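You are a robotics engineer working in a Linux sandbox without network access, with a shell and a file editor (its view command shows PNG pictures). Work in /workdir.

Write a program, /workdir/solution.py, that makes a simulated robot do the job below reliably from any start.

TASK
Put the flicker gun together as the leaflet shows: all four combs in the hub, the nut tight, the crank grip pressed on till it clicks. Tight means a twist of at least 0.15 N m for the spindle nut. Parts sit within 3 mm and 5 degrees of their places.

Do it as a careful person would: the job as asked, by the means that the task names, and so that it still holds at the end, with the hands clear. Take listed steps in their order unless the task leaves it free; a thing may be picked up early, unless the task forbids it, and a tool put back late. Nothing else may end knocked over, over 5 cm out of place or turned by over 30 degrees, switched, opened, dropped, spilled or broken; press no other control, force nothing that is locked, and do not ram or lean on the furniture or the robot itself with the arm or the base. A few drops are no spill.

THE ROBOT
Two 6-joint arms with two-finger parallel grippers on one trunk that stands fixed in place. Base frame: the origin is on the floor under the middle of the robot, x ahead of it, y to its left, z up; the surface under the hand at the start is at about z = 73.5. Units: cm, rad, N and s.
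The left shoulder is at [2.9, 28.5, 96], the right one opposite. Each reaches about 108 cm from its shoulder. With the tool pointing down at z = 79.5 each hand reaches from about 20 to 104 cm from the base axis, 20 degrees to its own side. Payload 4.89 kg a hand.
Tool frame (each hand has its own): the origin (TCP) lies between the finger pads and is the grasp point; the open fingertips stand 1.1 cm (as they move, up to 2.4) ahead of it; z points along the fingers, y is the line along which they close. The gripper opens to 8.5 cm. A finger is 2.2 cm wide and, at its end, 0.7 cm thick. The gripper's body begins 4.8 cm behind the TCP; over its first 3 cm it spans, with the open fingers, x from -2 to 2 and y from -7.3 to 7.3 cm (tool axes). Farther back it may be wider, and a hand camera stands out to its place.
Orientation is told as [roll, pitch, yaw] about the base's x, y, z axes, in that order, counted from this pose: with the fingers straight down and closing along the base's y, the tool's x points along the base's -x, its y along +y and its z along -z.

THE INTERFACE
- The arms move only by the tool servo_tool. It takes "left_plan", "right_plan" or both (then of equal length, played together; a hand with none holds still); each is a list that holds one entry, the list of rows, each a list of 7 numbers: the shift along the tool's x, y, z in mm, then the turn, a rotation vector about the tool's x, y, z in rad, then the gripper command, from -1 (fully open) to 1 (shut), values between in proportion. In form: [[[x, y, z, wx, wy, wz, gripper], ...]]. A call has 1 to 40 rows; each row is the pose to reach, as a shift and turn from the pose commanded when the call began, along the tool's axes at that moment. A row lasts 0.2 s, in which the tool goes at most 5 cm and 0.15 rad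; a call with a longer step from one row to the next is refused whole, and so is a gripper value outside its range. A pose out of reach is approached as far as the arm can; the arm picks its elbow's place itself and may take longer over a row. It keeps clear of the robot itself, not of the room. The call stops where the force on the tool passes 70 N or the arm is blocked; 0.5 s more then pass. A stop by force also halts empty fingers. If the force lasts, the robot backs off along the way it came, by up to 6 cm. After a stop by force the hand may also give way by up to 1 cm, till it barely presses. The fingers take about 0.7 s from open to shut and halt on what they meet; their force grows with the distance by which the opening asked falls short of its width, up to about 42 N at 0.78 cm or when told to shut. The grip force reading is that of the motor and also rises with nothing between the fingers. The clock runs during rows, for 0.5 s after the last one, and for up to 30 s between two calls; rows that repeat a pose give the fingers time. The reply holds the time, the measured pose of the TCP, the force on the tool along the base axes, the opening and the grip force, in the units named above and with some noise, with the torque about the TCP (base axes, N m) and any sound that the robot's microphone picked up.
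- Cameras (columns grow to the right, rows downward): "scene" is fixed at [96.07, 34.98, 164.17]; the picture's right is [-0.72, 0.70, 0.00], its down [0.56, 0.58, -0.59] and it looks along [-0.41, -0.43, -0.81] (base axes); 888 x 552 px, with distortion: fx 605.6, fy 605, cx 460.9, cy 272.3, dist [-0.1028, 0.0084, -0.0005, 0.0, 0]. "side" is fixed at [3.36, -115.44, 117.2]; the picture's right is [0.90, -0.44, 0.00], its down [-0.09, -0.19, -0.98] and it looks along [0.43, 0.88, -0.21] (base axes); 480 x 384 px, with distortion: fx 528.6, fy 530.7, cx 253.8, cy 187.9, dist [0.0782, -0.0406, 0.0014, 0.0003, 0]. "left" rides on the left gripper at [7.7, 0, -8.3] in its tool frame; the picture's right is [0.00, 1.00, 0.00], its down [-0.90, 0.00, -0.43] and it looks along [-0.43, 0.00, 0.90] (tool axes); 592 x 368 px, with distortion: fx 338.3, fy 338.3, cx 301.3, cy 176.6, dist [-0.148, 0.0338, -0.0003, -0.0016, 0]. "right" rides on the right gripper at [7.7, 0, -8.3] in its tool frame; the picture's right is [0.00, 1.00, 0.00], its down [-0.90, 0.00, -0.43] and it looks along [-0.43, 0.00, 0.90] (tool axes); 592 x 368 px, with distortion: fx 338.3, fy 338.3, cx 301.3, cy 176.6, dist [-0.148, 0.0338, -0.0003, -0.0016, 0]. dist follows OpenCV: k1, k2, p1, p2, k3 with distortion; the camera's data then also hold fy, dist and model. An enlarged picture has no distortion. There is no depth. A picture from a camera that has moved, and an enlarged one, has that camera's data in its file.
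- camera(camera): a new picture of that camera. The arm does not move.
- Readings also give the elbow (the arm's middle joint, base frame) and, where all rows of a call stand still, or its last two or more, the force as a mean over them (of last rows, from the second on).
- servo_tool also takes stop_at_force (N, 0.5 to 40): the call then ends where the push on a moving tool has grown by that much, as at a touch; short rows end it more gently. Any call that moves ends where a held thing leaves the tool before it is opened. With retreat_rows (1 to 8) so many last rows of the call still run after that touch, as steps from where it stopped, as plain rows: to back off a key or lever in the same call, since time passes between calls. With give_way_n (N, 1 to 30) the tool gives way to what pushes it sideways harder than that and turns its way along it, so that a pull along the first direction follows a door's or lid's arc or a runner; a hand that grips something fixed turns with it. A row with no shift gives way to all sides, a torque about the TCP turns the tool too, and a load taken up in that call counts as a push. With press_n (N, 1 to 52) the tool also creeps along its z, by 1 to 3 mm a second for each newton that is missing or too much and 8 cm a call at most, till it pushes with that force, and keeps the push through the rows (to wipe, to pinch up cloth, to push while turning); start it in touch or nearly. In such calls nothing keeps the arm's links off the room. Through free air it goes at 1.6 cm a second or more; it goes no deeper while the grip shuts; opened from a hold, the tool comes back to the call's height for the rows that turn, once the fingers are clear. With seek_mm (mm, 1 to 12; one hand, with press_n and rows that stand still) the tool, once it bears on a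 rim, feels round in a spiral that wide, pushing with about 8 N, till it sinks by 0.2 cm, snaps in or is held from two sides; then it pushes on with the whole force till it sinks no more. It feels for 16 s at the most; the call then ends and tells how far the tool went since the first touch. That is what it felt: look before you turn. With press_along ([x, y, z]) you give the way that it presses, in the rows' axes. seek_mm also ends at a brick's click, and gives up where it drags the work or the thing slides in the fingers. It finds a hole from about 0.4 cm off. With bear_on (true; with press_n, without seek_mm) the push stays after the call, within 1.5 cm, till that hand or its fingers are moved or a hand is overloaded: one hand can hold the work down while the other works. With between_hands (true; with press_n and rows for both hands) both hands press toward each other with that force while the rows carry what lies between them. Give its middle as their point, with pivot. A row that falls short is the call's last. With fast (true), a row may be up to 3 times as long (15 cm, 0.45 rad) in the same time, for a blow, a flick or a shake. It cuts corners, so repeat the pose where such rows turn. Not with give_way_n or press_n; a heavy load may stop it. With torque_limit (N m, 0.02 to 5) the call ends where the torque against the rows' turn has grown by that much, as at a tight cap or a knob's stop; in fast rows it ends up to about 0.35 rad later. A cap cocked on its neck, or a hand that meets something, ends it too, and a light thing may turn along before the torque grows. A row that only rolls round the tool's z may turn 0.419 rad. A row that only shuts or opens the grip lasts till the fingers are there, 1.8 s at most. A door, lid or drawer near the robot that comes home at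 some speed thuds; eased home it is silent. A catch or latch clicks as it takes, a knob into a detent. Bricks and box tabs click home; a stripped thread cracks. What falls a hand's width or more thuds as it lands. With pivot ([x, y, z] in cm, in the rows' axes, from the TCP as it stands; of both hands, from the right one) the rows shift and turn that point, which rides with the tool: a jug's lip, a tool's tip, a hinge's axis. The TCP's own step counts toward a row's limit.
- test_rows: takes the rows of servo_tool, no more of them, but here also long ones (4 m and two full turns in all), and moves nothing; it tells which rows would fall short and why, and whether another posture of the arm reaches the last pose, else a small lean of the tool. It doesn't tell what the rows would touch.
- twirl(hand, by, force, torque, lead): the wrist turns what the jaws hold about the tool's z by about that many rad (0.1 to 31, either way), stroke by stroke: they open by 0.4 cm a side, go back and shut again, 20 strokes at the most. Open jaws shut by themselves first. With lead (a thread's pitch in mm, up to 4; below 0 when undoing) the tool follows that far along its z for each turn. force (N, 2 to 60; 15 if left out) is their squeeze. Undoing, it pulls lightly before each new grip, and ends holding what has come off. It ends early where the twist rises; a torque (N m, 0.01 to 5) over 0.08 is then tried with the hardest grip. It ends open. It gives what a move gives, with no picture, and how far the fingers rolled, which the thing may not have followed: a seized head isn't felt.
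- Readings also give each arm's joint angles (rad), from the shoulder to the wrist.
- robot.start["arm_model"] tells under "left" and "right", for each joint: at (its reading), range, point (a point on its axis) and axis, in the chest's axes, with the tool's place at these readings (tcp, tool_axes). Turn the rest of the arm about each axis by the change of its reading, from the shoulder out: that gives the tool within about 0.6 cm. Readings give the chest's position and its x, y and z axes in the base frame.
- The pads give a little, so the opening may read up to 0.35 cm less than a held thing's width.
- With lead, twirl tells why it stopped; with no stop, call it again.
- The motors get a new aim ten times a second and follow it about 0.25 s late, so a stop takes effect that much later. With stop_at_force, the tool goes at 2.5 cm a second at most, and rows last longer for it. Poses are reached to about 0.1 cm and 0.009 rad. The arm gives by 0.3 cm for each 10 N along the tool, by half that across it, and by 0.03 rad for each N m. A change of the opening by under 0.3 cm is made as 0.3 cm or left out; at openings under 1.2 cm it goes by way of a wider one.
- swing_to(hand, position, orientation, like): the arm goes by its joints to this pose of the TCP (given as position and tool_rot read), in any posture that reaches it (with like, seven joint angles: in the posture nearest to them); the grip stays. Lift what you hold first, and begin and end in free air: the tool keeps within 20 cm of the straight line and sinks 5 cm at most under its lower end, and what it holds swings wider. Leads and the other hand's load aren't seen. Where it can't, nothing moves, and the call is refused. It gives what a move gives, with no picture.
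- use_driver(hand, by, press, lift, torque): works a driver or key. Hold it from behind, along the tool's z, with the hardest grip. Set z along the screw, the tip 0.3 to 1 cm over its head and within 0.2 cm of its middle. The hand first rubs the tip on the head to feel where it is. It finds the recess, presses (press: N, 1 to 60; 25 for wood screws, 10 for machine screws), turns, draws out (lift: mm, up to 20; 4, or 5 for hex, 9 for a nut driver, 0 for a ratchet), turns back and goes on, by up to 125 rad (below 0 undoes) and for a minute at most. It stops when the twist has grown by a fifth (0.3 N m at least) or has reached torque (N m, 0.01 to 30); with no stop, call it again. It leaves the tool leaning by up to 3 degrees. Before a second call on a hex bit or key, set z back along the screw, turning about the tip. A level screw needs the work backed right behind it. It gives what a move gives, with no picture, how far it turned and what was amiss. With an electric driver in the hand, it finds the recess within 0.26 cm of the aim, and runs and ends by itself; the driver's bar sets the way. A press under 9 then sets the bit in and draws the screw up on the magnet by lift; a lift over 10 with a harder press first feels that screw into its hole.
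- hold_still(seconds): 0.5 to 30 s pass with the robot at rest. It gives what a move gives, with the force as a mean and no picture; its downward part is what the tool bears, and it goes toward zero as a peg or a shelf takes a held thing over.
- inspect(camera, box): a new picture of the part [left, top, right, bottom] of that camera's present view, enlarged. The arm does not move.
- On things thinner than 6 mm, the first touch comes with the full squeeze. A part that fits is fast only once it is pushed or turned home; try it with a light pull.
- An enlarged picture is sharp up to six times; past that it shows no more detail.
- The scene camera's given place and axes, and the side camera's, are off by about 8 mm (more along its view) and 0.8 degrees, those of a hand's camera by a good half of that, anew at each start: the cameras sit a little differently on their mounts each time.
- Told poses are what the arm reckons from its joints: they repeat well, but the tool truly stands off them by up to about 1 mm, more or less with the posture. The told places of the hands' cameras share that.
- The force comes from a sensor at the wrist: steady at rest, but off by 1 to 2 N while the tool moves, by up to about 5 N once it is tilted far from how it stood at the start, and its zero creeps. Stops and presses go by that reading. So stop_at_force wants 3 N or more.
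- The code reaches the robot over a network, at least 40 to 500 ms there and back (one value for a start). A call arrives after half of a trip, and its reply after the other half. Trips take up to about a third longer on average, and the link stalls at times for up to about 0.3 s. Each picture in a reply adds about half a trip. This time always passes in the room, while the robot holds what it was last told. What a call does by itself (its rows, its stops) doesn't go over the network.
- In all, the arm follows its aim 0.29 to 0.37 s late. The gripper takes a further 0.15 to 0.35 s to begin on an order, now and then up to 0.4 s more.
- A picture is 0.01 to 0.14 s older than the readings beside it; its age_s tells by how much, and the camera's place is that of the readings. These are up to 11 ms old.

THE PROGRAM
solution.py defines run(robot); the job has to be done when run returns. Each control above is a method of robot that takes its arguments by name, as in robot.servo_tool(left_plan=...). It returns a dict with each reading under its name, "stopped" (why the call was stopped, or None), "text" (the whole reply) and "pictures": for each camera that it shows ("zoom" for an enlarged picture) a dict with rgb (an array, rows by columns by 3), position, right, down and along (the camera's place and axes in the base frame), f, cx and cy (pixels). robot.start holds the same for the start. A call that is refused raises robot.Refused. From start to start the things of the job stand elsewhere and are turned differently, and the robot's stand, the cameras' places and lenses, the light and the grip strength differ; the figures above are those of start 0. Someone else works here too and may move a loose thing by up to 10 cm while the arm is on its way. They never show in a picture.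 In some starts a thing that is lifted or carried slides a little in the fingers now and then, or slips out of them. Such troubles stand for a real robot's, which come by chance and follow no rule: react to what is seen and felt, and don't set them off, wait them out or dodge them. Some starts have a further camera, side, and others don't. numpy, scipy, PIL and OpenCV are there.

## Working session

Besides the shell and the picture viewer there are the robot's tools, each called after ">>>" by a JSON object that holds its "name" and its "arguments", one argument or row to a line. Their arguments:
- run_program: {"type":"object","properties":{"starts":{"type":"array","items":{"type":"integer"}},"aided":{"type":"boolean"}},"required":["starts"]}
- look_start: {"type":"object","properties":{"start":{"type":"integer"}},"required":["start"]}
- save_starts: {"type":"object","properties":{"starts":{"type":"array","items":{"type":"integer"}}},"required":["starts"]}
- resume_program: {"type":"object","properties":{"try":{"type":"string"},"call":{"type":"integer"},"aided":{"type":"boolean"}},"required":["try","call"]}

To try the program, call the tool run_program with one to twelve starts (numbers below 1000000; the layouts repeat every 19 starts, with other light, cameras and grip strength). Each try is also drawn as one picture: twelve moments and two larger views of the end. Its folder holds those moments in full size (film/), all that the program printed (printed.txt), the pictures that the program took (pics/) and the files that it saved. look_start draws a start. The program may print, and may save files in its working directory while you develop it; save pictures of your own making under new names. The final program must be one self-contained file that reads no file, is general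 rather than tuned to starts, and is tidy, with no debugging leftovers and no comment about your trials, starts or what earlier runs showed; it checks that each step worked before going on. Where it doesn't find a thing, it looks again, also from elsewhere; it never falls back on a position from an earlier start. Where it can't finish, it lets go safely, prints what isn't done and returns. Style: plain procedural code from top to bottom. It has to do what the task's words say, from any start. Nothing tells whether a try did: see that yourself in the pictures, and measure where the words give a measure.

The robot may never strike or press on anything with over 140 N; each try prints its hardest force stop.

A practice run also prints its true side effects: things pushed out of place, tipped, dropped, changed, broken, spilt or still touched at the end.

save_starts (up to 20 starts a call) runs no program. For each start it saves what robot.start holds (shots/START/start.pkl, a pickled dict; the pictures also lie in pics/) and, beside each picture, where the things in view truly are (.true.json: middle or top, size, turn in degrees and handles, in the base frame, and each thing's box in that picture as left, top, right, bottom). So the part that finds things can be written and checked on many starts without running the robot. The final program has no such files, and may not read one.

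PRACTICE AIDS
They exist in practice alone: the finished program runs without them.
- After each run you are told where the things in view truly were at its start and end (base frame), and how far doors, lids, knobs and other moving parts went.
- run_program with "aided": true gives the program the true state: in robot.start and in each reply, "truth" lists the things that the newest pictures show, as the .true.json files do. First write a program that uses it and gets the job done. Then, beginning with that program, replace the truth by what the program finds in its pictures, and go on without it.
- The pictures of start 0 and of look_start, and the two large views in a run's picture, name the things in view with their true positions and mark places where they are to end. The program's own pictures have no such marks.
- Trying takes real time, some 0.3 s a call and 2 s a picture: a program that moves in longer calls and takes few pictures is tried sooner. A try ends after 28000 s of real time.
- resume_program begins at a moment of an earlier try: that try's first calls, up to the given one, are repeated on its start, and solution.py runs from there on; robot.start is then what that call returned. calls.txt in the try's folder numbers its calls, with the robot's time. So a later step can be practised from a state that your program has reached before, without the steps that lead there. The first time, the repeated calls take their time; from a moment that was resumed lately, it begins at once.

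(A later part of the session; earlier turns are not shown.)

>>> {"name": "run_program", "arguments": {
  "starts": [153,156,158,159,161,162,163,165,166,167],
  "aided": true
}}

```text
start 153: the program ran to its end; ended at 2073 s after 833 calls; force stops 0; side effects: none; picture: runs/031_start153/film.png
truly, at the start (base frame, cm): slotted hub middle [48.6, -16.6, 78.6], turned 53.0 degrees; spring comb middle [67.0, -26.8, 78.5], turned -90.0 degrees; spring comb middle [67.0, -38.8, 78.5], turned -90.0 degrees; spring comb middle [74.5, -26.8, 78.5], turned -90.0 degrees; spring comb middle [74.5, -38.8, 78.5], turned -90.0 degrees; flick roller middle [56.0, -36.0, 78.6], turned -90.0 degrees; side cover middle [70.4, 22.1, 76.0], turned -78.0 degrees; crank middle [50.0, 22.1, 76.3], turned 111.0 degrees; spindle nut middle [48.4, 33.0, 75.2], turned 57.0 degrees; crank grip middle [51.5, -42.3, 75.8], turned 45.0 degrees; gun drum middle [63.9, -6.6, 81.1], turned -90.0 degrees; flicker gun work board middle [65.0, -4.0, 74.9], turned -90.0 degrees
truly, at the end (base frame, cm): slotted hub middle [65.5, -4.0, 78.9], turned 90.0 degrees; spring comb middle [61.7, -4.1, 78.9], turned -180.0 degrees; spring comb middle [65.5, -7.8, 78.9], turned -90.0 degrees; spring comb middle [69.3, -4.0, 78.9], turned 0.0 degrees; spring comb middle [65.5, -0.3, 78.9], turned 90.0 degrees; flick roller middle [59.3, -0.6, 78.9], turned 15.0 degrees; side cover middle [63.9, -4.0, 84.1], turned -90.0 degrees; crank middle [68.4, -4.0, 86.1], turned 0.0 degrees; spindle nut middle [65.5, -4.0, 87.6], turned 86.0 degrees; crank grip middle [71.6, -4.0, 88.5], turned 137.0 degrees
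While fitting the comb: the held part slipped from the fingers.
While fitting the cover: the held part slipped from the fingers.
While fitting the crank: the held part slipped from the fingers.
While fitting the nut: the held part slipped from the fingers.
While fitting the nut: setup done.
The flicker gun is put together.

start 156: the program ran to its end; ended at 2032 s after 787 calls; force stops 0; side effects: none; picture: runs/031_start156/film.png
truly, at the start (base frame, cm): slotted hub middle [70.4, -7.6, 78.6], turned 173.0 degrees; spring comb middle [82.0, -11.9, 78.5], turned -90.0 degrees; spring comb middle [82.0, -23.9, 78.5], turned -90.0 degrees; spring comb middle [89.5, -11.9, 78.5], turned -90.0 degrees; spring comb middle [89.5, -23.9, 78.5], turned -90.0 degrees; flick roller middle [71.0, -21.0, 78.6], turned -90.0 degrees; side cover middle [85.6, 36.2, 76.0], turned -76.0 degrees; crank middle [66.5, 35.5, 76.2], turned 31.0 degrees; spindle nut middle [72.2, 23.8, 75.2], turned -91.0 degrees; crank grip middle [67.6, -26.6, 75.8], turned -43.0 degrees; gun drum middle [78.9, 8.4, 81.1], turned -90.0 degrees
truly, at the end (base frame, cm): slotted hub middle [80.5, 11.2, 78.9], turned 179.0 degrees; spring comb middle [80.6, 14.9, 78.9], turned 89.0 degrees; spring comb middle [84.2, 11.2, 78.9], turned -1.0 degrees; spring comb middle [80.4, 7.4, 78.9], turned -91.0 degrees; spring comb middle [76.7, 11.1, 78.9], turned 179.0 degrees; flick roller middle [74.4, 14.5, 78.9], turned -15.0 degrees; side cover middle [79.0, 11.2, 84.1], turned -90.0 degrees; crank middle [83.4, 11.1, 86.1], turned 0.0 degrees; spindle nut middle [80.5, 11.1, 87.6], turned -173.0 degrees; crank grip middle [86.7, 11.1, 88.5], turned 6.0 degrees
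While fitting the comb: the held part slipped from the fingers.
While fitting the nut: setup: no plan.
While fitting the nut: setup done.
While fitting the grip: the held part slipped from the fingers.
The flicker gun is put together.

start 158: the program ran to its end; ended at 1818 s after 702 calls; force stops 0; side effects: none; picture: runs/031_start158/film.png
truly, at the start (base frame, cm): slotted hub middle [68.1, -23.6, 78.6], turned 150.0 degrees; spring comb middle [77.0, -21.8, 78.5], turned -90.0 degrees; spring comb middle [77.0, -33.8, 78.5], turned -90.0 degrees; spring comb middle [84.5, -21.9, 78.5], turned -90.0 degrees; spring comb middle [84.5, -33.9, 78.5], turned -90.0 degrees; flick roller middle [66.0, -31.0, 78.6], turned -90.0 degrees; side cover middle [82.0, 33.1, 76.0], turned -118.0 degrees; crank middle [56.9, 35.7, 75.5], turned -168.0 degrees; spindle nut middle [66.9, 28.6, 75.2], turned -59.0 degrees; crank grip middle [65.4, -42.1, 75.8], turned 66.0 degrees; gun drum middle [73.9, -1.6, 81.1], turned -90.0 degrees; flicker gun work board middle [75.0, 1.0, 74.9], turned -90.0 degrees
truly, at the end (base frame, cm): slotted hub middle [75.5, 0.9, 78.9], turned 180.0 degrees; spring comb middle [71.7, 0.8, 78.9], turned 180.0 degrees; spring comb middle [75.5, -2.9, 78.9], turned -90.0 degrees; spring comb middle [75.6, 4.6, 78.9], turned 90.0 degrees; spring comb middle [79.3, 0.8, 78.9], turned 0.0 degrees; flick roller middle [69.3, 4.2, 78.9], turned 16.0 degrees; side cover middle [73.8, 0.8, 84.1], turned -90.0 degrees; crank middle [78.4, 0.8, 86.1], turned 0.0 degrees; spindle nut middle [75.4, 0.8, 87.6], turned -74.0 degrees; crank grip middle [81.6, 0.8, 88.5], turned 43.0 degrees
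While fitting the nut: setup done.
The flicker gun is put together.

start 159: the program ran to its end; ended at 1522 s after 599 calls; force stops 0; side effects: none; picture: runs/031_start159/film.png
truly, at the start (base frame, cm): slotted hub middle [54.0, -33.3, 78.6], turned -62.0 degrees; spring comb middle [72.0, -16.8, 78.5], turned -90.0 degrees; spring comb middle [72.0, -28.8, 78.5], turned -90.0 degrees; spring comb middle [79.5, -16.8, 78.5], turned -90.0 degrees; spring comb middle [79.5, -28.8, 78.5], turned -90.0 degrees; flick roller middle [61.0, -26.0, 78.6], turned -90.0 degrees; side cover middle [75.9, 37.9, 76.0], turned 63.0 degrees; crank middle [56.4, 32.3, 76.3], turned -105.0 degrees; spindle nut middle [38.9, 26.3, 74.3], turned 16.0 degrees; crank grip middle [54.7, -5.7, 75.8], turned -7.0 degrees; gun drum middle [68.9, 3.4, 81.1], turned -90.0 degrees; flicker gun work board middle [70.0, 6.0, 74.9], turned -90.0 degrees
truly, at the end (base frame, cm): slotted hub middle [70.7, 6.0, 78.9], turned 0.0 degrees; spring comb middle [67.0, 6.0, 78.9], turned 180.0 degrees; spring comb middle [70.8, 2.2, 78.9], turned -90.0 degrees; spring comb middle [74.5, 6.1, 78.9], turned 0.0 degrees; spring comb middle [70.8, 9.8, 78.9], turned 90.0 degrees; flick roller middle [64.5, 9.4, 78.9], turned 15.0 degrees; side cover middle [69.1, 6.0, 84.1], turned -90.0 degrees; crank middle [73.6, 6.0, 86.1], turned 0.0 degrees; spindle nut middle [70.7, 6.0, 87.6], turned -55.0 degrees; crank grip middle [76.8, 6.0, 88.5], turned -150.0 degrees
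While fitting the nut: setup: no plan.
The flicker gun is put together.

start 161: the program ran to its end; ended at 1724 s after 671 calls; force stops 0; side effects: none; picture: runs/031_start161/film.png
truly, at the start (base frame, cm): slotted hub middle [45.6, -30.7, 76.0], turned 92.0 degrees; spring comb middle [72.0, -11.8, 78.5], turned -90.0 degrees; spring comb middle [72.0, -23.8, 78.5], turned -90.0 degrees; spring comb middle [79.5, -11.8, 78.5], turned -90.0 degrees; spring comb middle [79.5, -23.8, 78.5], turned -90.0 degrees; flick roller middle [61.0, -21.0, 78.6], turned -90.0 degrees; side cover middle [78.9, 46.8, 75.9], turned -55.0 degrees; crank middle [51.9, 39.3, 75.5], turned -11.0 degrees; spindle nut middle [61.2, 27.0, 75.2], turned 103.0 degrees; crank grip middle [59.1, -6.9, 75.8], turned 34.0 degrees; gun drum middle [68.9, 8.4, 81.1], turned -90.0 degrees; flicker gun work board middle [70.0, 11.0, 74.9], turned -90.0 degrees
truly, at the end (base frame, cm): slotted hub middle [70.5, 11.1, 78.9], turned 179.0 degrees; spring comb middle [66.8, 11.1, 78.9], turned 179.0 degrees; spring comb middle [70.5, 7.3, 78.9], turned -91.0 degrees; spring comb middle [74.3, 11.1, 78.9], turned -1.0 degrees; spring comb middle [70.5, 14.9, 78.9], turned 89.0 degrees; flick roller middle [64.4, 14.4, 78.9], turned 15.0 degrees; side cover middle [68.9, 11.1, 84.1], turned -90.0 degrees; crank middle [73.4, 11.0, 86.1], turned -1.0 degrees; spindle nut middle [70.5, 11.1, 87.6], turned -46.0 degrees; crank grip middle [76.7, 11.0, 88.5], turned 8.0 degrees
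While fitting the crank: the crank is no longer where it was seen.
While fitting the nut: the held part slipped from the fingers.
While fitting the nut: setup done.
The flicker gun is put together.

start 162: the program ran to its end; ended at 1853 s after 746 calls; force stops 0; side effects: none; picture: runs/031_start162/film.png
truly, at the start (base frame, cm): slotted hub middle [46.6, -6.8, 77.7], turned -68.0 degrees; spring comb middle [72.0, -21.8, 78.5], turned -90.0 degrees; spring comb middle [72.0, -33.8, 78.5], turned -90.0 degrees; spring comb middle [79.5, -21.8, 78.5], turned -90.0 degrees; spring comb middle [79.5, -33.8, 78.5], turned -90.0 degrees; flick roller middle [61.0, -31.0, 78.6], turned -90.0 degrees; side cover middle [76.5, 29.2, 76.0], turned -1.0 degrees; crank middle [57.6, 24.7, 75.9], turned -3.0 degrees; spindle nut middle [47.6, 19.2, 74.3], turned 32.0 degrees; crank grip middle [59.1, -24.7, 75.8], turned 18.0 degrees; gun drum middle [68.9, -1.6, 81.1], turned -90.0 degrees; flicker gun work board middle [70.0, 1.0, 74.9], turned -90.0 degrees
truly, at the end (base frame, cm): slotted hub middle [70.5, 1.0, 78.9], turned -89.0 degrees; spring comb middle [70.5, -2.7, 78.9], turned -89.0 degrees; spring comb middle [66.7, 1.0, 78.9], turned -179.0 degrees; spring comb middle [74.2, 1.1, 78.9], turned 1.0 degrees; spring comb middle [70.4, 4.8, 78.9], turned 91.0 degrees; flick roller middle [64.3, 4.5, 78.9], turned 16.0 degrees; side cover middle [68.8, 1.0, 84.1], turned -90.0 degrees; crank middle [73.4, 1.1, 86.1], turned 0.0 degrees; spindle nut middle [70.4, 1.0, 87.6], turned -148.0 degrees; crank grip middle [76.6, 1.1, 88.5], turned 83.0 degrees
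While fitting the hub: the fingers read 0.0 cm, so they don't hold the hub properly.
While fitting the nut: setup done.
The flicker gun is put together.

start 163: the program ran to its end; ended at 1460 s after 562 calls; force stops 0; side effects: none; picture: runs/031_start163/film.png
truly, at the start (base frame, cm): slotted hub middle [40.0, -10.2, 77.7], turned -24.0 degrees; spring comb middle [67.0, -21.8, 78.5], turned -90.0 degrees; spring comb middle [67.0, -33.8, 78.5], turned -90.0 degrees; spring comb middle [74.5, -21.8, 78.5], turned -90.0 degrees; spring comb middle [74.5, -33.8, 78.5], turned -90.0 degrees; flick roller middle [56.0, -31.0, 78.6], turned -90.0 degrees; side cover middle [69.1, 30.3, 76.0], turned 135.0 degrees; crank middle [50.2, 36.5, 75.5], turned 6.0 degrees; spindle nut middle [50.7, 6.5, 75.2], turned -165.0 degrees; crank grip middle [62.1, -56.1, 75.0], turned -112.0 degrees; gun drum middle [63.9, -1.6, 81.1], turned -90.0 degrees; flicker gun work board middle [65.0, 1.0, 74.9], turned -90.0 degrees
truly, at the end (base frame, cm): slotted hub middle [65.3, 0.9, 78.9], turned 1.0 degrees; spring comb middle [65.4, -2.9, 78.9], turned -89.0 degrees; spring comb middle [61.5, 0.9, 78.9], turned -179.0 degrees; spring comb middle [65.2, 4.7, 78.9], turned 91.0 degrees; spring comb middle [69.0, 0.9, 78.9], turned 1.0 degrees; flick roller middle [59.1, 4.3, 78.9], turned 0.0 degrees; side cover middle [63.7, 1.0, 84.1], turned -90.0 degrees; crank middle [68.2, 0.9, 86.1], turned 0.0 degrees; spindle nut middle [65.3, 0.9, 87.6], turned 57.0 degrees; crank grip middle [71.5, 0.9, 88.5], turned -35.0 degrees
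While fitting the nut: setup: no plan.
While fitting the nut: setup done.
The flicker gun is put together.

start 165: the program ran to its end; ended at 1491 s after 575 calls; force stops 0; side effects: none; picture: runs/031_start165/film.png
truly, at the start (base frame, cm): slotted hub middle [66.2, -46.1, 76.0], turned 167.0 degrees; spring comb middle [77.0, -16.8, 78.5], turned -90.0 degrees; spring comb middle [77.0, -28.8, 78.5], turned -90.0 degrees; spring comb middle [84.5, -16.9, 78.5], turned -90.0 degrees; spring comb middle [84.5, -28.9, 78.5], turned -90.0 degrees; flick roller middle [66.0, -26.0, 78.6], turned -90.0 degrees; side cover middle [77.8, 32.9, 76.0], turned 20.0 degrees; crank middle [55.6, 31.7, 75.3], turned -18.0 degrees; spindle nut middle [63.4, 29.7, 75.2], turned -168.0 degrees; crank grip middle [62.9, -33.2, 75.8], turned -105.0 degrees; gun drum middle [73.9, 3.4, 81.1], turned -90.0 degrees; flicker gun work board middle [75.0, 6.0, 74.9], turned -90.0 degrees
truly, at the end (base frame, cm): slotted hub middle [75.5, 6.0, 78.9], turned -91.0 degrees; spring comb middle [71.7, 6.1, 78.9], turned 179.0 degrees; spring comb middle [79.3, 6.0, 78.9], turned -1.0 degrees; spring comb middle [75.6, 9.8, 78.9], turned 89.0 degrees; spring comb middle [75.4, 2.3, 78.9], turned -91.0 degrees; flick roller middle [69.4, 9.4, 78.9], turned -16.0 degrees; side cover middle [73.9, 5.9, 84.1], turned -90.0 degrees; crank middle [78.4, 6.0, 86.1], turned 0.0 degrees; spindle nut middle [75.5, 6.0, 87.6], turned 112.0 degrees; crank grip middle [81.7, 6.0, 88.5], turned -110.0 degrees
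While fitting the nut: setup: no plan.
While fitting the nut: setup done.
The flicker gun is put together.

start 166: the program ran to its end; ended at 1687 s after 644 calls; force stops 0; side effects: none; picture: runs/031_start166/film.png
truly, at the start (base frame, cm): slotted hub middle [50.1, -19.0, 76.0], turned -118.0 degrees; spring comb middle [77.0, -31.8, 78.5], turned -90.0 degrees; spring comb middle [77.0, -43.8, 78.5], turned -90.0 degrees; spring comb middle [84.5, -31.9, 78.5], turned -90.0 degrees; spring comb middle [84.5, -43.9, 78.5], turned -90.0 degrees; flick roller middle [66.0, -41.0, 78.6], turned -90.0 degrees; side cover middle [70.5, 24.6, 76.0], turned 91.0 degrees; crank middle [54.9, 22.5, 75.2], turned 26.0 degrees; spindle nut middle [62.4, 12.7, 75.2], turned -80.0 degrees; crank grip middle [57.9, -50.5, 75.8], turned -118.0 degrees; gun drum middle [73.9, -11.6, 81.1], turned -90.0 degrees; flicker gun work board middle [75.0, -9.0, 74.9], turned -90.0 degrees
truly, at the end (base frame, cm): slotted hub middle [75.5, -9.0, 78.9], turned -180.0 degrees; spring comb middle [75.5, -12.8, 78.9], turned -90.0 degrees; spring comb middle [71.7, -9.0, 78.9], turned -180.0 degrees; spring comb middle [75.6, -5.3, 78.9], turned 90.0 degrees; spring comb middle [79.3, -8.9, 78.9], turned 0.0 degrees; flick roller middle [69.4, -5.6, 78.9], turned 19.0 degrees; side cover middle [73.9, -9.0, 84.1], turned -90.0 degrees; crank middle [78.4, -9.0, 86.1], turned 0.0 degrees; spindle nut middle [75.5, -9.0, 87.6], turned -105.0 degrees; crank grip middle [81.7, -9.0, 88.5], turned -98.0 degrees
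While fitting the nut: setup done.
The flicker gun is put together.

start 167: the program ran to its end; ended at 1989 s after 836 calls; force stops 0; side effects: none; picture: runs/031_start167/film.png
truly, at the start (base frame, cm): slotted hub middle [71.1, -29.1, 78.6], turned 99.0 degrees; spring comb middle [82.0, -31.9, 78.5], turned -90.0 degrees; spring comb middle [82.0, -43.9, 78.5], turned -90.0 degrees; spring comb middle [89.5, -31.9, 78.5], turned -90.0 degrees; spring comb middle [89.5, -43.9, 78.5], turned -90.0 degrees; flick roller middle [71.0, -41.0, 78.6], turned -90.0 degrees; side cover middle [86.9, 17.9, 76.0], turned 24.0 degrees; crank middle [66.8, 20.2, 75.5], turned -179.0 degrees; spindle nut middle [66.5, 28.7, 75.2], turned 164.0 degrees; crank grip middle [63.2, -50.1, 75.8], turned 167.0 degrees; gun drum middle [78.9, -11.6, 81.1], turned -90.0 degrees; flicker gun work board middle [80.0, -9.0, 74.9], turned -90.0 degrees
truly, at the end (base frame, cm): slotted hub middle [80.5, -9.0, 78.9], turned 91.0 degrees; spring comb middle [76.7, -9.1, 78.9], turned -179.0 degrees; spring comb middle [80.5, -12.7, 78.9], turned -89.0 degrees; spring comb middle [84.2, -8.9, 78.9], turned 1.0 degrees; spring comb middle [80.4, -5.2, 78.9], turned 91.0 degrees; flick roller middle [74.3, -5.6, 78.9], turned 0.0 degrees; side cover middle [78.9, -9.0, 84.1], turned -90.0 degrees; crank middle [83.4, -9.0, 86.0], turned 0.0 degrees; spindle nut middle [60.2, 7.7, 74.7], turned -102.0 degrees; crank grip middle [51.9, 24.9, 75.9], turned -46.0 degrees
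While fitting the nut: the held part slipped from the fingers.
While fitting the nut: setup done.
While fitting the nut: no grasp on the nut is within reach.
While fitting the nut: no grasp on the nut is within reach.
While fitting the nut: no grasp on the nut is within reach.
While fitting the nut: no grasp on the nut is within reach.
While fitting the nut: no grasp on the nut is within reach.
While fitting the nut: no grasp on the nut is within reach.
While fitting the nut: no grasp on the nut is within reach.
While fitting the nut: no grasp on the nut is within reach.
While fitting the nut: no grasp on the nut is within reach.
While fitting the nut: no grasp on the nut is within reach.
Not fitted: nut, grip.
```

```bash
cd /workdir; for s in 153 156 158 159 161 162 163 165 166 167; do echo "=== $s"; awk '/SETUP nut/{p=1} p' runs/031_start$s/log.txt | grep -E "SETUP|TROUBLE|plan |way .*0\.[5-9]|search grip q 0\.[5-9]|== " | sed -E 's/grasp \[[^|]*\|//; s/ lean [-0-9.]+ [-0-9.]+ head [-0-9.]+//; s/str [0-9.]+ roll [-0-9.]+//g; s/<.*//; s/at \[[^]]*\] centre \[[^]]*\]//' | cut -c1-150 | head -22; done
```

```text
=== 153
[1328|1424|c581] SETUP nut
[1421|1500|c621] TROUBLE the held part slipped from the fingers 
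[1494|1556|c655]    search grip q 0.92  tilt 82 true [([51.5, -42.3, 75.8], 45.0, 82)] v196
[1510|1568|c662]    way [('44', '0.74', '31.9'), ('140', '0.49', '24.7')] [([43.9, 5.5, 74.6], -116.0, 43)]
[1510|1568|c662] SETUP grip
[1568|1617|c687] TROUBLE setup done 
[1628|1665|c716]    search grip q 0.89  tilt 180 true [([55.0, -25.0, 76.8], 30.0, 180)] v216
[1647|1678|c724]    way [('43', '0.76', '32.1'), ('135', '0.52', '26.5')] [([43.9, 5.5, 74.6], -116.0, 43)]
[1647|1679|c724]    plan direct left nut cost 2.2  pick tilt 43  | put tilt 0  cpu 0.1
[1888|2070|c762] == grip
[1888|2070|c762]    plan RELAY [40.27 6.27 74.92] right grip cost 6.0  pick tilt 52  | put tilt 43  cpu 0.3
[1973|2140|c793]    plan direct left grip cost 3.6  pick tilt 45  | put tilt 41  cpu 0.2
=== 156
[1190|1259|c491] SETUP nut
[1190|1261|c491] TROUBLE setup: no plan 
[1275|1342|c522]    search grip q 0.91  tilt 82 true [([67.6, -26.6, 75.8], -43.0, 82)] v163
[1290|1352|c529]    way [('0', '0.88', '37.4'), ('179', '0.53', '27.1')] [([72.2, 23.8, 75.2], -91.0, 0)]
[1290|1352|c529] SETUP grip
[1364|1412|c559] TROUBLE setup done 
[1427|1464|c588]    search grip q 0.84  tilt 179 true [] v183
[1438|1472|c594]    way [('0', '0.87', '36.7'), ('179', '0.53', '27.1')] []
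[1438|1472|c594]    plan direct left nut cost 0.3  pick tilt 0  | put tilt 0  cpu 0.2
[1682|1880|c630] == grip
[1682|1880|c630]    plan RELAY [54.00 0.00 78.40] left grip cost 0.0  pick tilt 1  | put tilt 0  cpu 0.3
[1742|1923|c657]    plan RELAY [48.27 -13.27 74.82] left grip cost 3.7  pick tilt 46  | put tilt 48  cpu 0.1
[1804|1971|c688]    plan direct right grip cost 3.6  pick tilt 45  | put tilt 41  cpu 0.2
[1864|2013|c713] TROUBLE the held part slipped from the fingers 
[1949|2080|c750]    search grip q 0.86  tilt 80 true [([56.1, -42.3, 74.9], -174.0, 80)] v221
[1949|2080|c750]    plan direct right grip cost 3.2  pick tilt 23  | put tilt 57  cpu 0.1
=== 158
[834|985|c360] SETUP nut
[964|1111|c419] SETUP grip
[1034|1170|c449] TROUBLE setup done 
[1111|1232|c481]    search grip q 0.85  tilt 180 true [([51.9, -0.1, 75.9], 149.0, 180)] v135
[1123|1240|c487]    way [('180', '0.85', '43.3'), ('2', '0.73', '30.8')] [([64.0, -29.9, 75.2], 83.0, 180)]
[1123|1240|c487]    plan RELAY [47.43 14.43 74.89] right nut cost 4.7  pick tilt 57  | put tilt 33  cpu 0.3
[1202|1312|c520]    plan RELAY [51.00 -16.00 73.54] left nut cost 4.3  pick tilt 59  | put tilt 31  cpu 0.1
[1285|1386|c550]    plan direct right nut cost 0.2  pick tilt 0  | put tilt 0  cpu 0.6
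[1567|1832|c596] == grip
[1567|1833|c596]    plan RELAY [48.00 15.00 78.44] right grip cost 0.0  pick tilt 0  | put tilt 0  cpu 0.3
[1625|1878|c619]    plan RELAY [47.88 0.22 74.87] left grip cost 3.7  pick tilt 46  | put tilt 48  cpu 0.1
[1707|1943|c653]    plan direct right grip cost 3.9  pick tilt 34  | put tilt 52  cpu 0.2
=== 159
[809|954|c365] SETUP nut
[938|1075|c424] SETUP grip
[938|1075|c424] TROUBLE setup: no plan 
[1016|1141|c455]    search grip q 0.92  tilt 82 true [([54.7, -5.7, 75.8], -7.0, 82)] v128
[1027|1150|c461]    way [('180', '0.86', '44.4'), ('2', '0.74', '31.7')] [([62.1, -23.0, 75.2], 52.0, 180)]
[1027|1150|c461]    plan RELAY [44.43 7.43 74.92] right nut cost 4.0  pick tilt 52  | put tilt 38  cpu 0.2
[1095|1213|c489]    plan RELAY [42.00 -17.00 73.57] left nut cost 4.3  pick tilt 59  | put tilt 31  cpu 0.1
[1175|1285|c520]    plan direct right nut cost 0.2  pick tilt 0  | put tilt 0  cpu 0.7
[1437|1717|c564] == grip
[1437|1717|c564]    plan direct right grip cost 3.4  pick tilt 41  | put tilt 41  cpu 0.1
=== 161
[969|1105|c417] SETUP nut
[1003|1132|c431] TROUBLE the held part slipped from the fingers 
[1091|1209|c466]    search grip q 0.93  tilt 82 true [([59.1, -6.9, 75.8], 34.0, 82)] v141
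[1106|1220|c473]    way [('2', '0.78', '32.8'), ('179', '0.50', '25.7')] [([61.6, 27.0, 75.2], 103.0, 0)]
[1106|1220|c473] SETUP grip
[1169|1270|c497] TROUBLE setup done 
[1231|1331|c526]    search grip q 0.87  tilt 180 true [([46.0, 1.9, 75.9], 162.0, 180)] v161
[1242|1341|c532]    way [('2', '0.86', '36.6'), ('179', '0.53', '27.3')] [([61.6, 27.0, 75.2], 103.0, 0)]
[1242|1344|c532]    plan direct left nut cost 0.2  pick tilt 2  | put tilt 0  cpu 0.7
[1483|1752|c570] == grip
[1483|1752|c570]    plan RELAY [57.00 -9.00 79.37] left grip cost 0.0  pick tilt 0  | put tilt 0  cpu 0.4
[1543|1804|c597]    plan RELAY [43.88 0.78 74.90] right grip cost 3.7  pick tilt 46  | put tilt 48  cpu 0.1
[1620|1873|c628]    plan direct left grip cost 4.2  pick tilt 29  | put tilt 57  cpu 0.2
=== 162
[1023|1110|c451] SETUP nut
[1142|1213|c508] SETUP grip
[1203|1266|c537] TROUBLE setup done 
[1281|1344|c570]    search grip q 0.86  tilt 180 true [([45.0, -40.0, 75.9], 76.0, 180)] v167
[1293|1353|c576]    way [('180', '0.90', '46.3'), ('2', '0.77', '32.6')] [([48.1, -11.1, 74.3], 142.0, 180)]
[1293|1354|c576]    plan RELAY [44.43 3.43 74.73] right nut cost 5.7  pick tilt 52  | put tilt 39  cpu 0.5
[1360|1414|c608]    plan RELAY [47.00 -11.00 73.38] left nut cost 4.3  pick tilt 59  | put tilt 31  cpu 0.1
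[1446|1490|c643]    plan direct right nut cost 0.2  pick tilt 0  | put tilt 0  cpu 0.5
[1689|1887|c681] == grip
[1689|1887|c681]    plan RELAY [42.88 -1.22 74.71] right grip cost 5.4  pick tilt 62  | put tilt 33  cpu 0.3
[1745|1928|c704]    plan direct left grip cost 4.0  pick tilt 29  | put tilt 57  cpu 0.2
=== 163
[808|961|c359] SETUP nut
[808|963|c359] TROUBLE setup: no plan 
[882|1027|c390]    search grip q 0.86  tilt 81 true [([62.1, -56.1, 75.0], -112.0, 81)] v118
[898|1042|c397]    way [('1', '0.86', '36.5'), ('179', '0.52', '26.9')] [([50.7, 6.5, 75.2], -165.0, 0)]
[898|1042|c397] SETUP grip
[962|1096|c422] TROUBLE setup done 
[1038|1166|c453]    search grip q 0.85  tilt 180 true [([53.0, -36.0, 76.8], -98.0, 180)] v138
[1058|1180|c461]    way [('4', '0.79', '34.0'), ('176', '0.52', '26.8')] [([50.7, 6.5, 75.2], -165.0, 0)]
[1058|1180|c461]    plan direct left nut cost 0.7  pick tilt 4  | put tilt 0  cpu 0.3
[1304|1585|c499] == grip
[1304|1586|c499]    plan RELAY [39.88 -13.22 74.83] right grip cost 5.1  pick tilt 57  | put tilt 38  cpu 0.3
[1379|1651|c526]    plan direct right grip cost 3.9  pick tilt 29  | put tilt 57  cpu 0.2
=== 165
[826|959|c366] SETUP nut
[826|959|c366] TROUBLE setup: no plan 
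[904|1026|c396]    search grip q 0.93  tilt 82 true [([62.9, -33.2, 75.8], -105.0, 82)] v118
[919|1037|c403]    way [('2', '0.77', '33.1'), ('179', '0.50', '25.9')] [([63.4, 29.7, 75.2], -168.0, 0)]
[919|1037|c403] SETUP grip
[980|1090|c431] TROUBLE setup done 
[1057|1159|c462]    search grip q 0.80  tilt 180 true [([46.9, 14.9, 75.9], -45.0, 180)] v138
[1067|1168|c468]    way [('7', '0.70', '30.5'), ('174', '0.49', '25.9')] [([63.4, 29.7, 75.2], -168.0, 0)]
[1067|1169|c468]    plan direct left nut cost 1.0  pick tilt 7  | put tilt 0  cpu 0.2
[1311|1556|c502] == grip
[1311|1557|c502]    plan RELAY [51.73 -2.73 74.98] left grip cost 5.8  pick tilt 36  | put tilt 58  cpu 0.4
[1387|1612|c532]    plan direct right grip cost 3.7  pick tilt 45  | put tilt 41  cpu 0.2
=== 166
[865|1032|c367] SETUP nut
[995|1150|c419] SETUP grip
[1058|1205|c447] TROUBLE setup done 
[1127|1259|c477]    search grip q 0.85  tilt 180 true [([61.0, -28.9, 76.8], -88.0, 180)] v133
[1143|1270|c484]    way [('179', '0.80', '40.8'), ('2', '0.70', '29.2')] [([69.1, 40.9, 74.3], 173.0, 180)]
[1143|1271|c484]    plan RELAY [50.31 1.40 74.79] left nut cost 5.4  pick tilt 58  | put tilt 34  cpu 0.3
[1208|1327|c512]    plan RELAY [49.61 -14.61 73.99] left nut cost 2.5  pick tilt 33  | put tilt 14  cpu 0.2
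[1268|1376|c538]    plan direct right nut cost 2.2  pick tilt 43  | put tilt 0  cpu 0.1
[1523|1790|c579] == grip
[1523|1790|c579]    plan RELAY [48.88 -0.22 74.78] right grip cost 5.2  pick tilt 62  | put tilt 33  cpu 0.3
[1587|1843|c604]    plan direct left grip cost 3.6  pick tilt 45  | put tilt 41  cpu 0.2
=== 167
[872|1048|c365] SETUP nut
[974|1136|c405] TROUBLE the held part slipped from the fingers 
[1053|1206|c438]    search grip q 0.85  tilt 83 true [([63.2, -50.1, 75.8], 167.0, 82)] v126
[1071|1218|c445]    way [('90', '0.78', '32.3'), ('90', '0.52', '21.7')] [([60.2, 7.7, 74.7], -102.0, 90)]
[1071|1219|c445] SETUP grip
[1146|1277|c476] TROUBLE setup done 
[1216|1350|c505]    search grip q 0.83  tilt 180 true [([51.9, 24.9, 75.9], -46.0, 180)] v146
[1235|1362|c512]    way [('90', '0.69', '28.6'), ('87', '0.40', '16.8')] [([60.2, 7.7, 74.7], -102.0, 90)]
[1235|1363|c512] TROUBLE no grasp on the nut is within reach 
[1306|1418|c542]    search grip q 0.88  tilt 180 true [([51.9, 24.9, 75.9], -46.0, 180)] v161
[1318|1427|c548]    way [('90', '0.72', '32.4'), ('85', '0.58', '23.5')] [([60.2, 7.7, 74.7], -102.0, 90)]
[1318|1427|c548] TROUBLE no grasp on the nut is within reach 
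[1389|1484|c578]    search grip q 0.93  tilt 180 true [([51.9, 24.9, 75.9], -46.0, 180)] v176
[1402|1494|c584]    way [('90', '0.73', '32.5'), ('85', '0.42', '18.0')] [([60.2, 7.7, 74.7], -102.0, 90)]
[1402|1494|c584] TROUBLE no grasp on the nut is within reach 
[1468|1548|c613]    search grip q 0.79  tilt 180 true [([51.9, 24.9, 75.9], -46.0, 180)] v191
[1480|1557|c619]    way [('90', '0.71', '30.9'), ('89', '0.60', '25.2')] [([60.2, 7.7, 74.7], -102.0, 90)]
[1480|1557|c619] TROUBLE no grasp on the nut is within reach 
[1547|1611|c648]    search grip q 0.90  tilt 180 true [([51.9, 24.9, 75.9], -46.0, 180)] v206
[1559|1619|c654]    way [('90', '0.78', '32.4'), ('87', '0.46', '19.1')] [([60.2, 7.7, 74.7], -102.0, 90)]
[1559|1620|c654] TROUBLE no grasp on the nut is within reach 
[1638|1680|c686]    search grip q 0.83  tilt 180 true [([51.9, 24.9, 75.9], -46.0, 180)] v221
```

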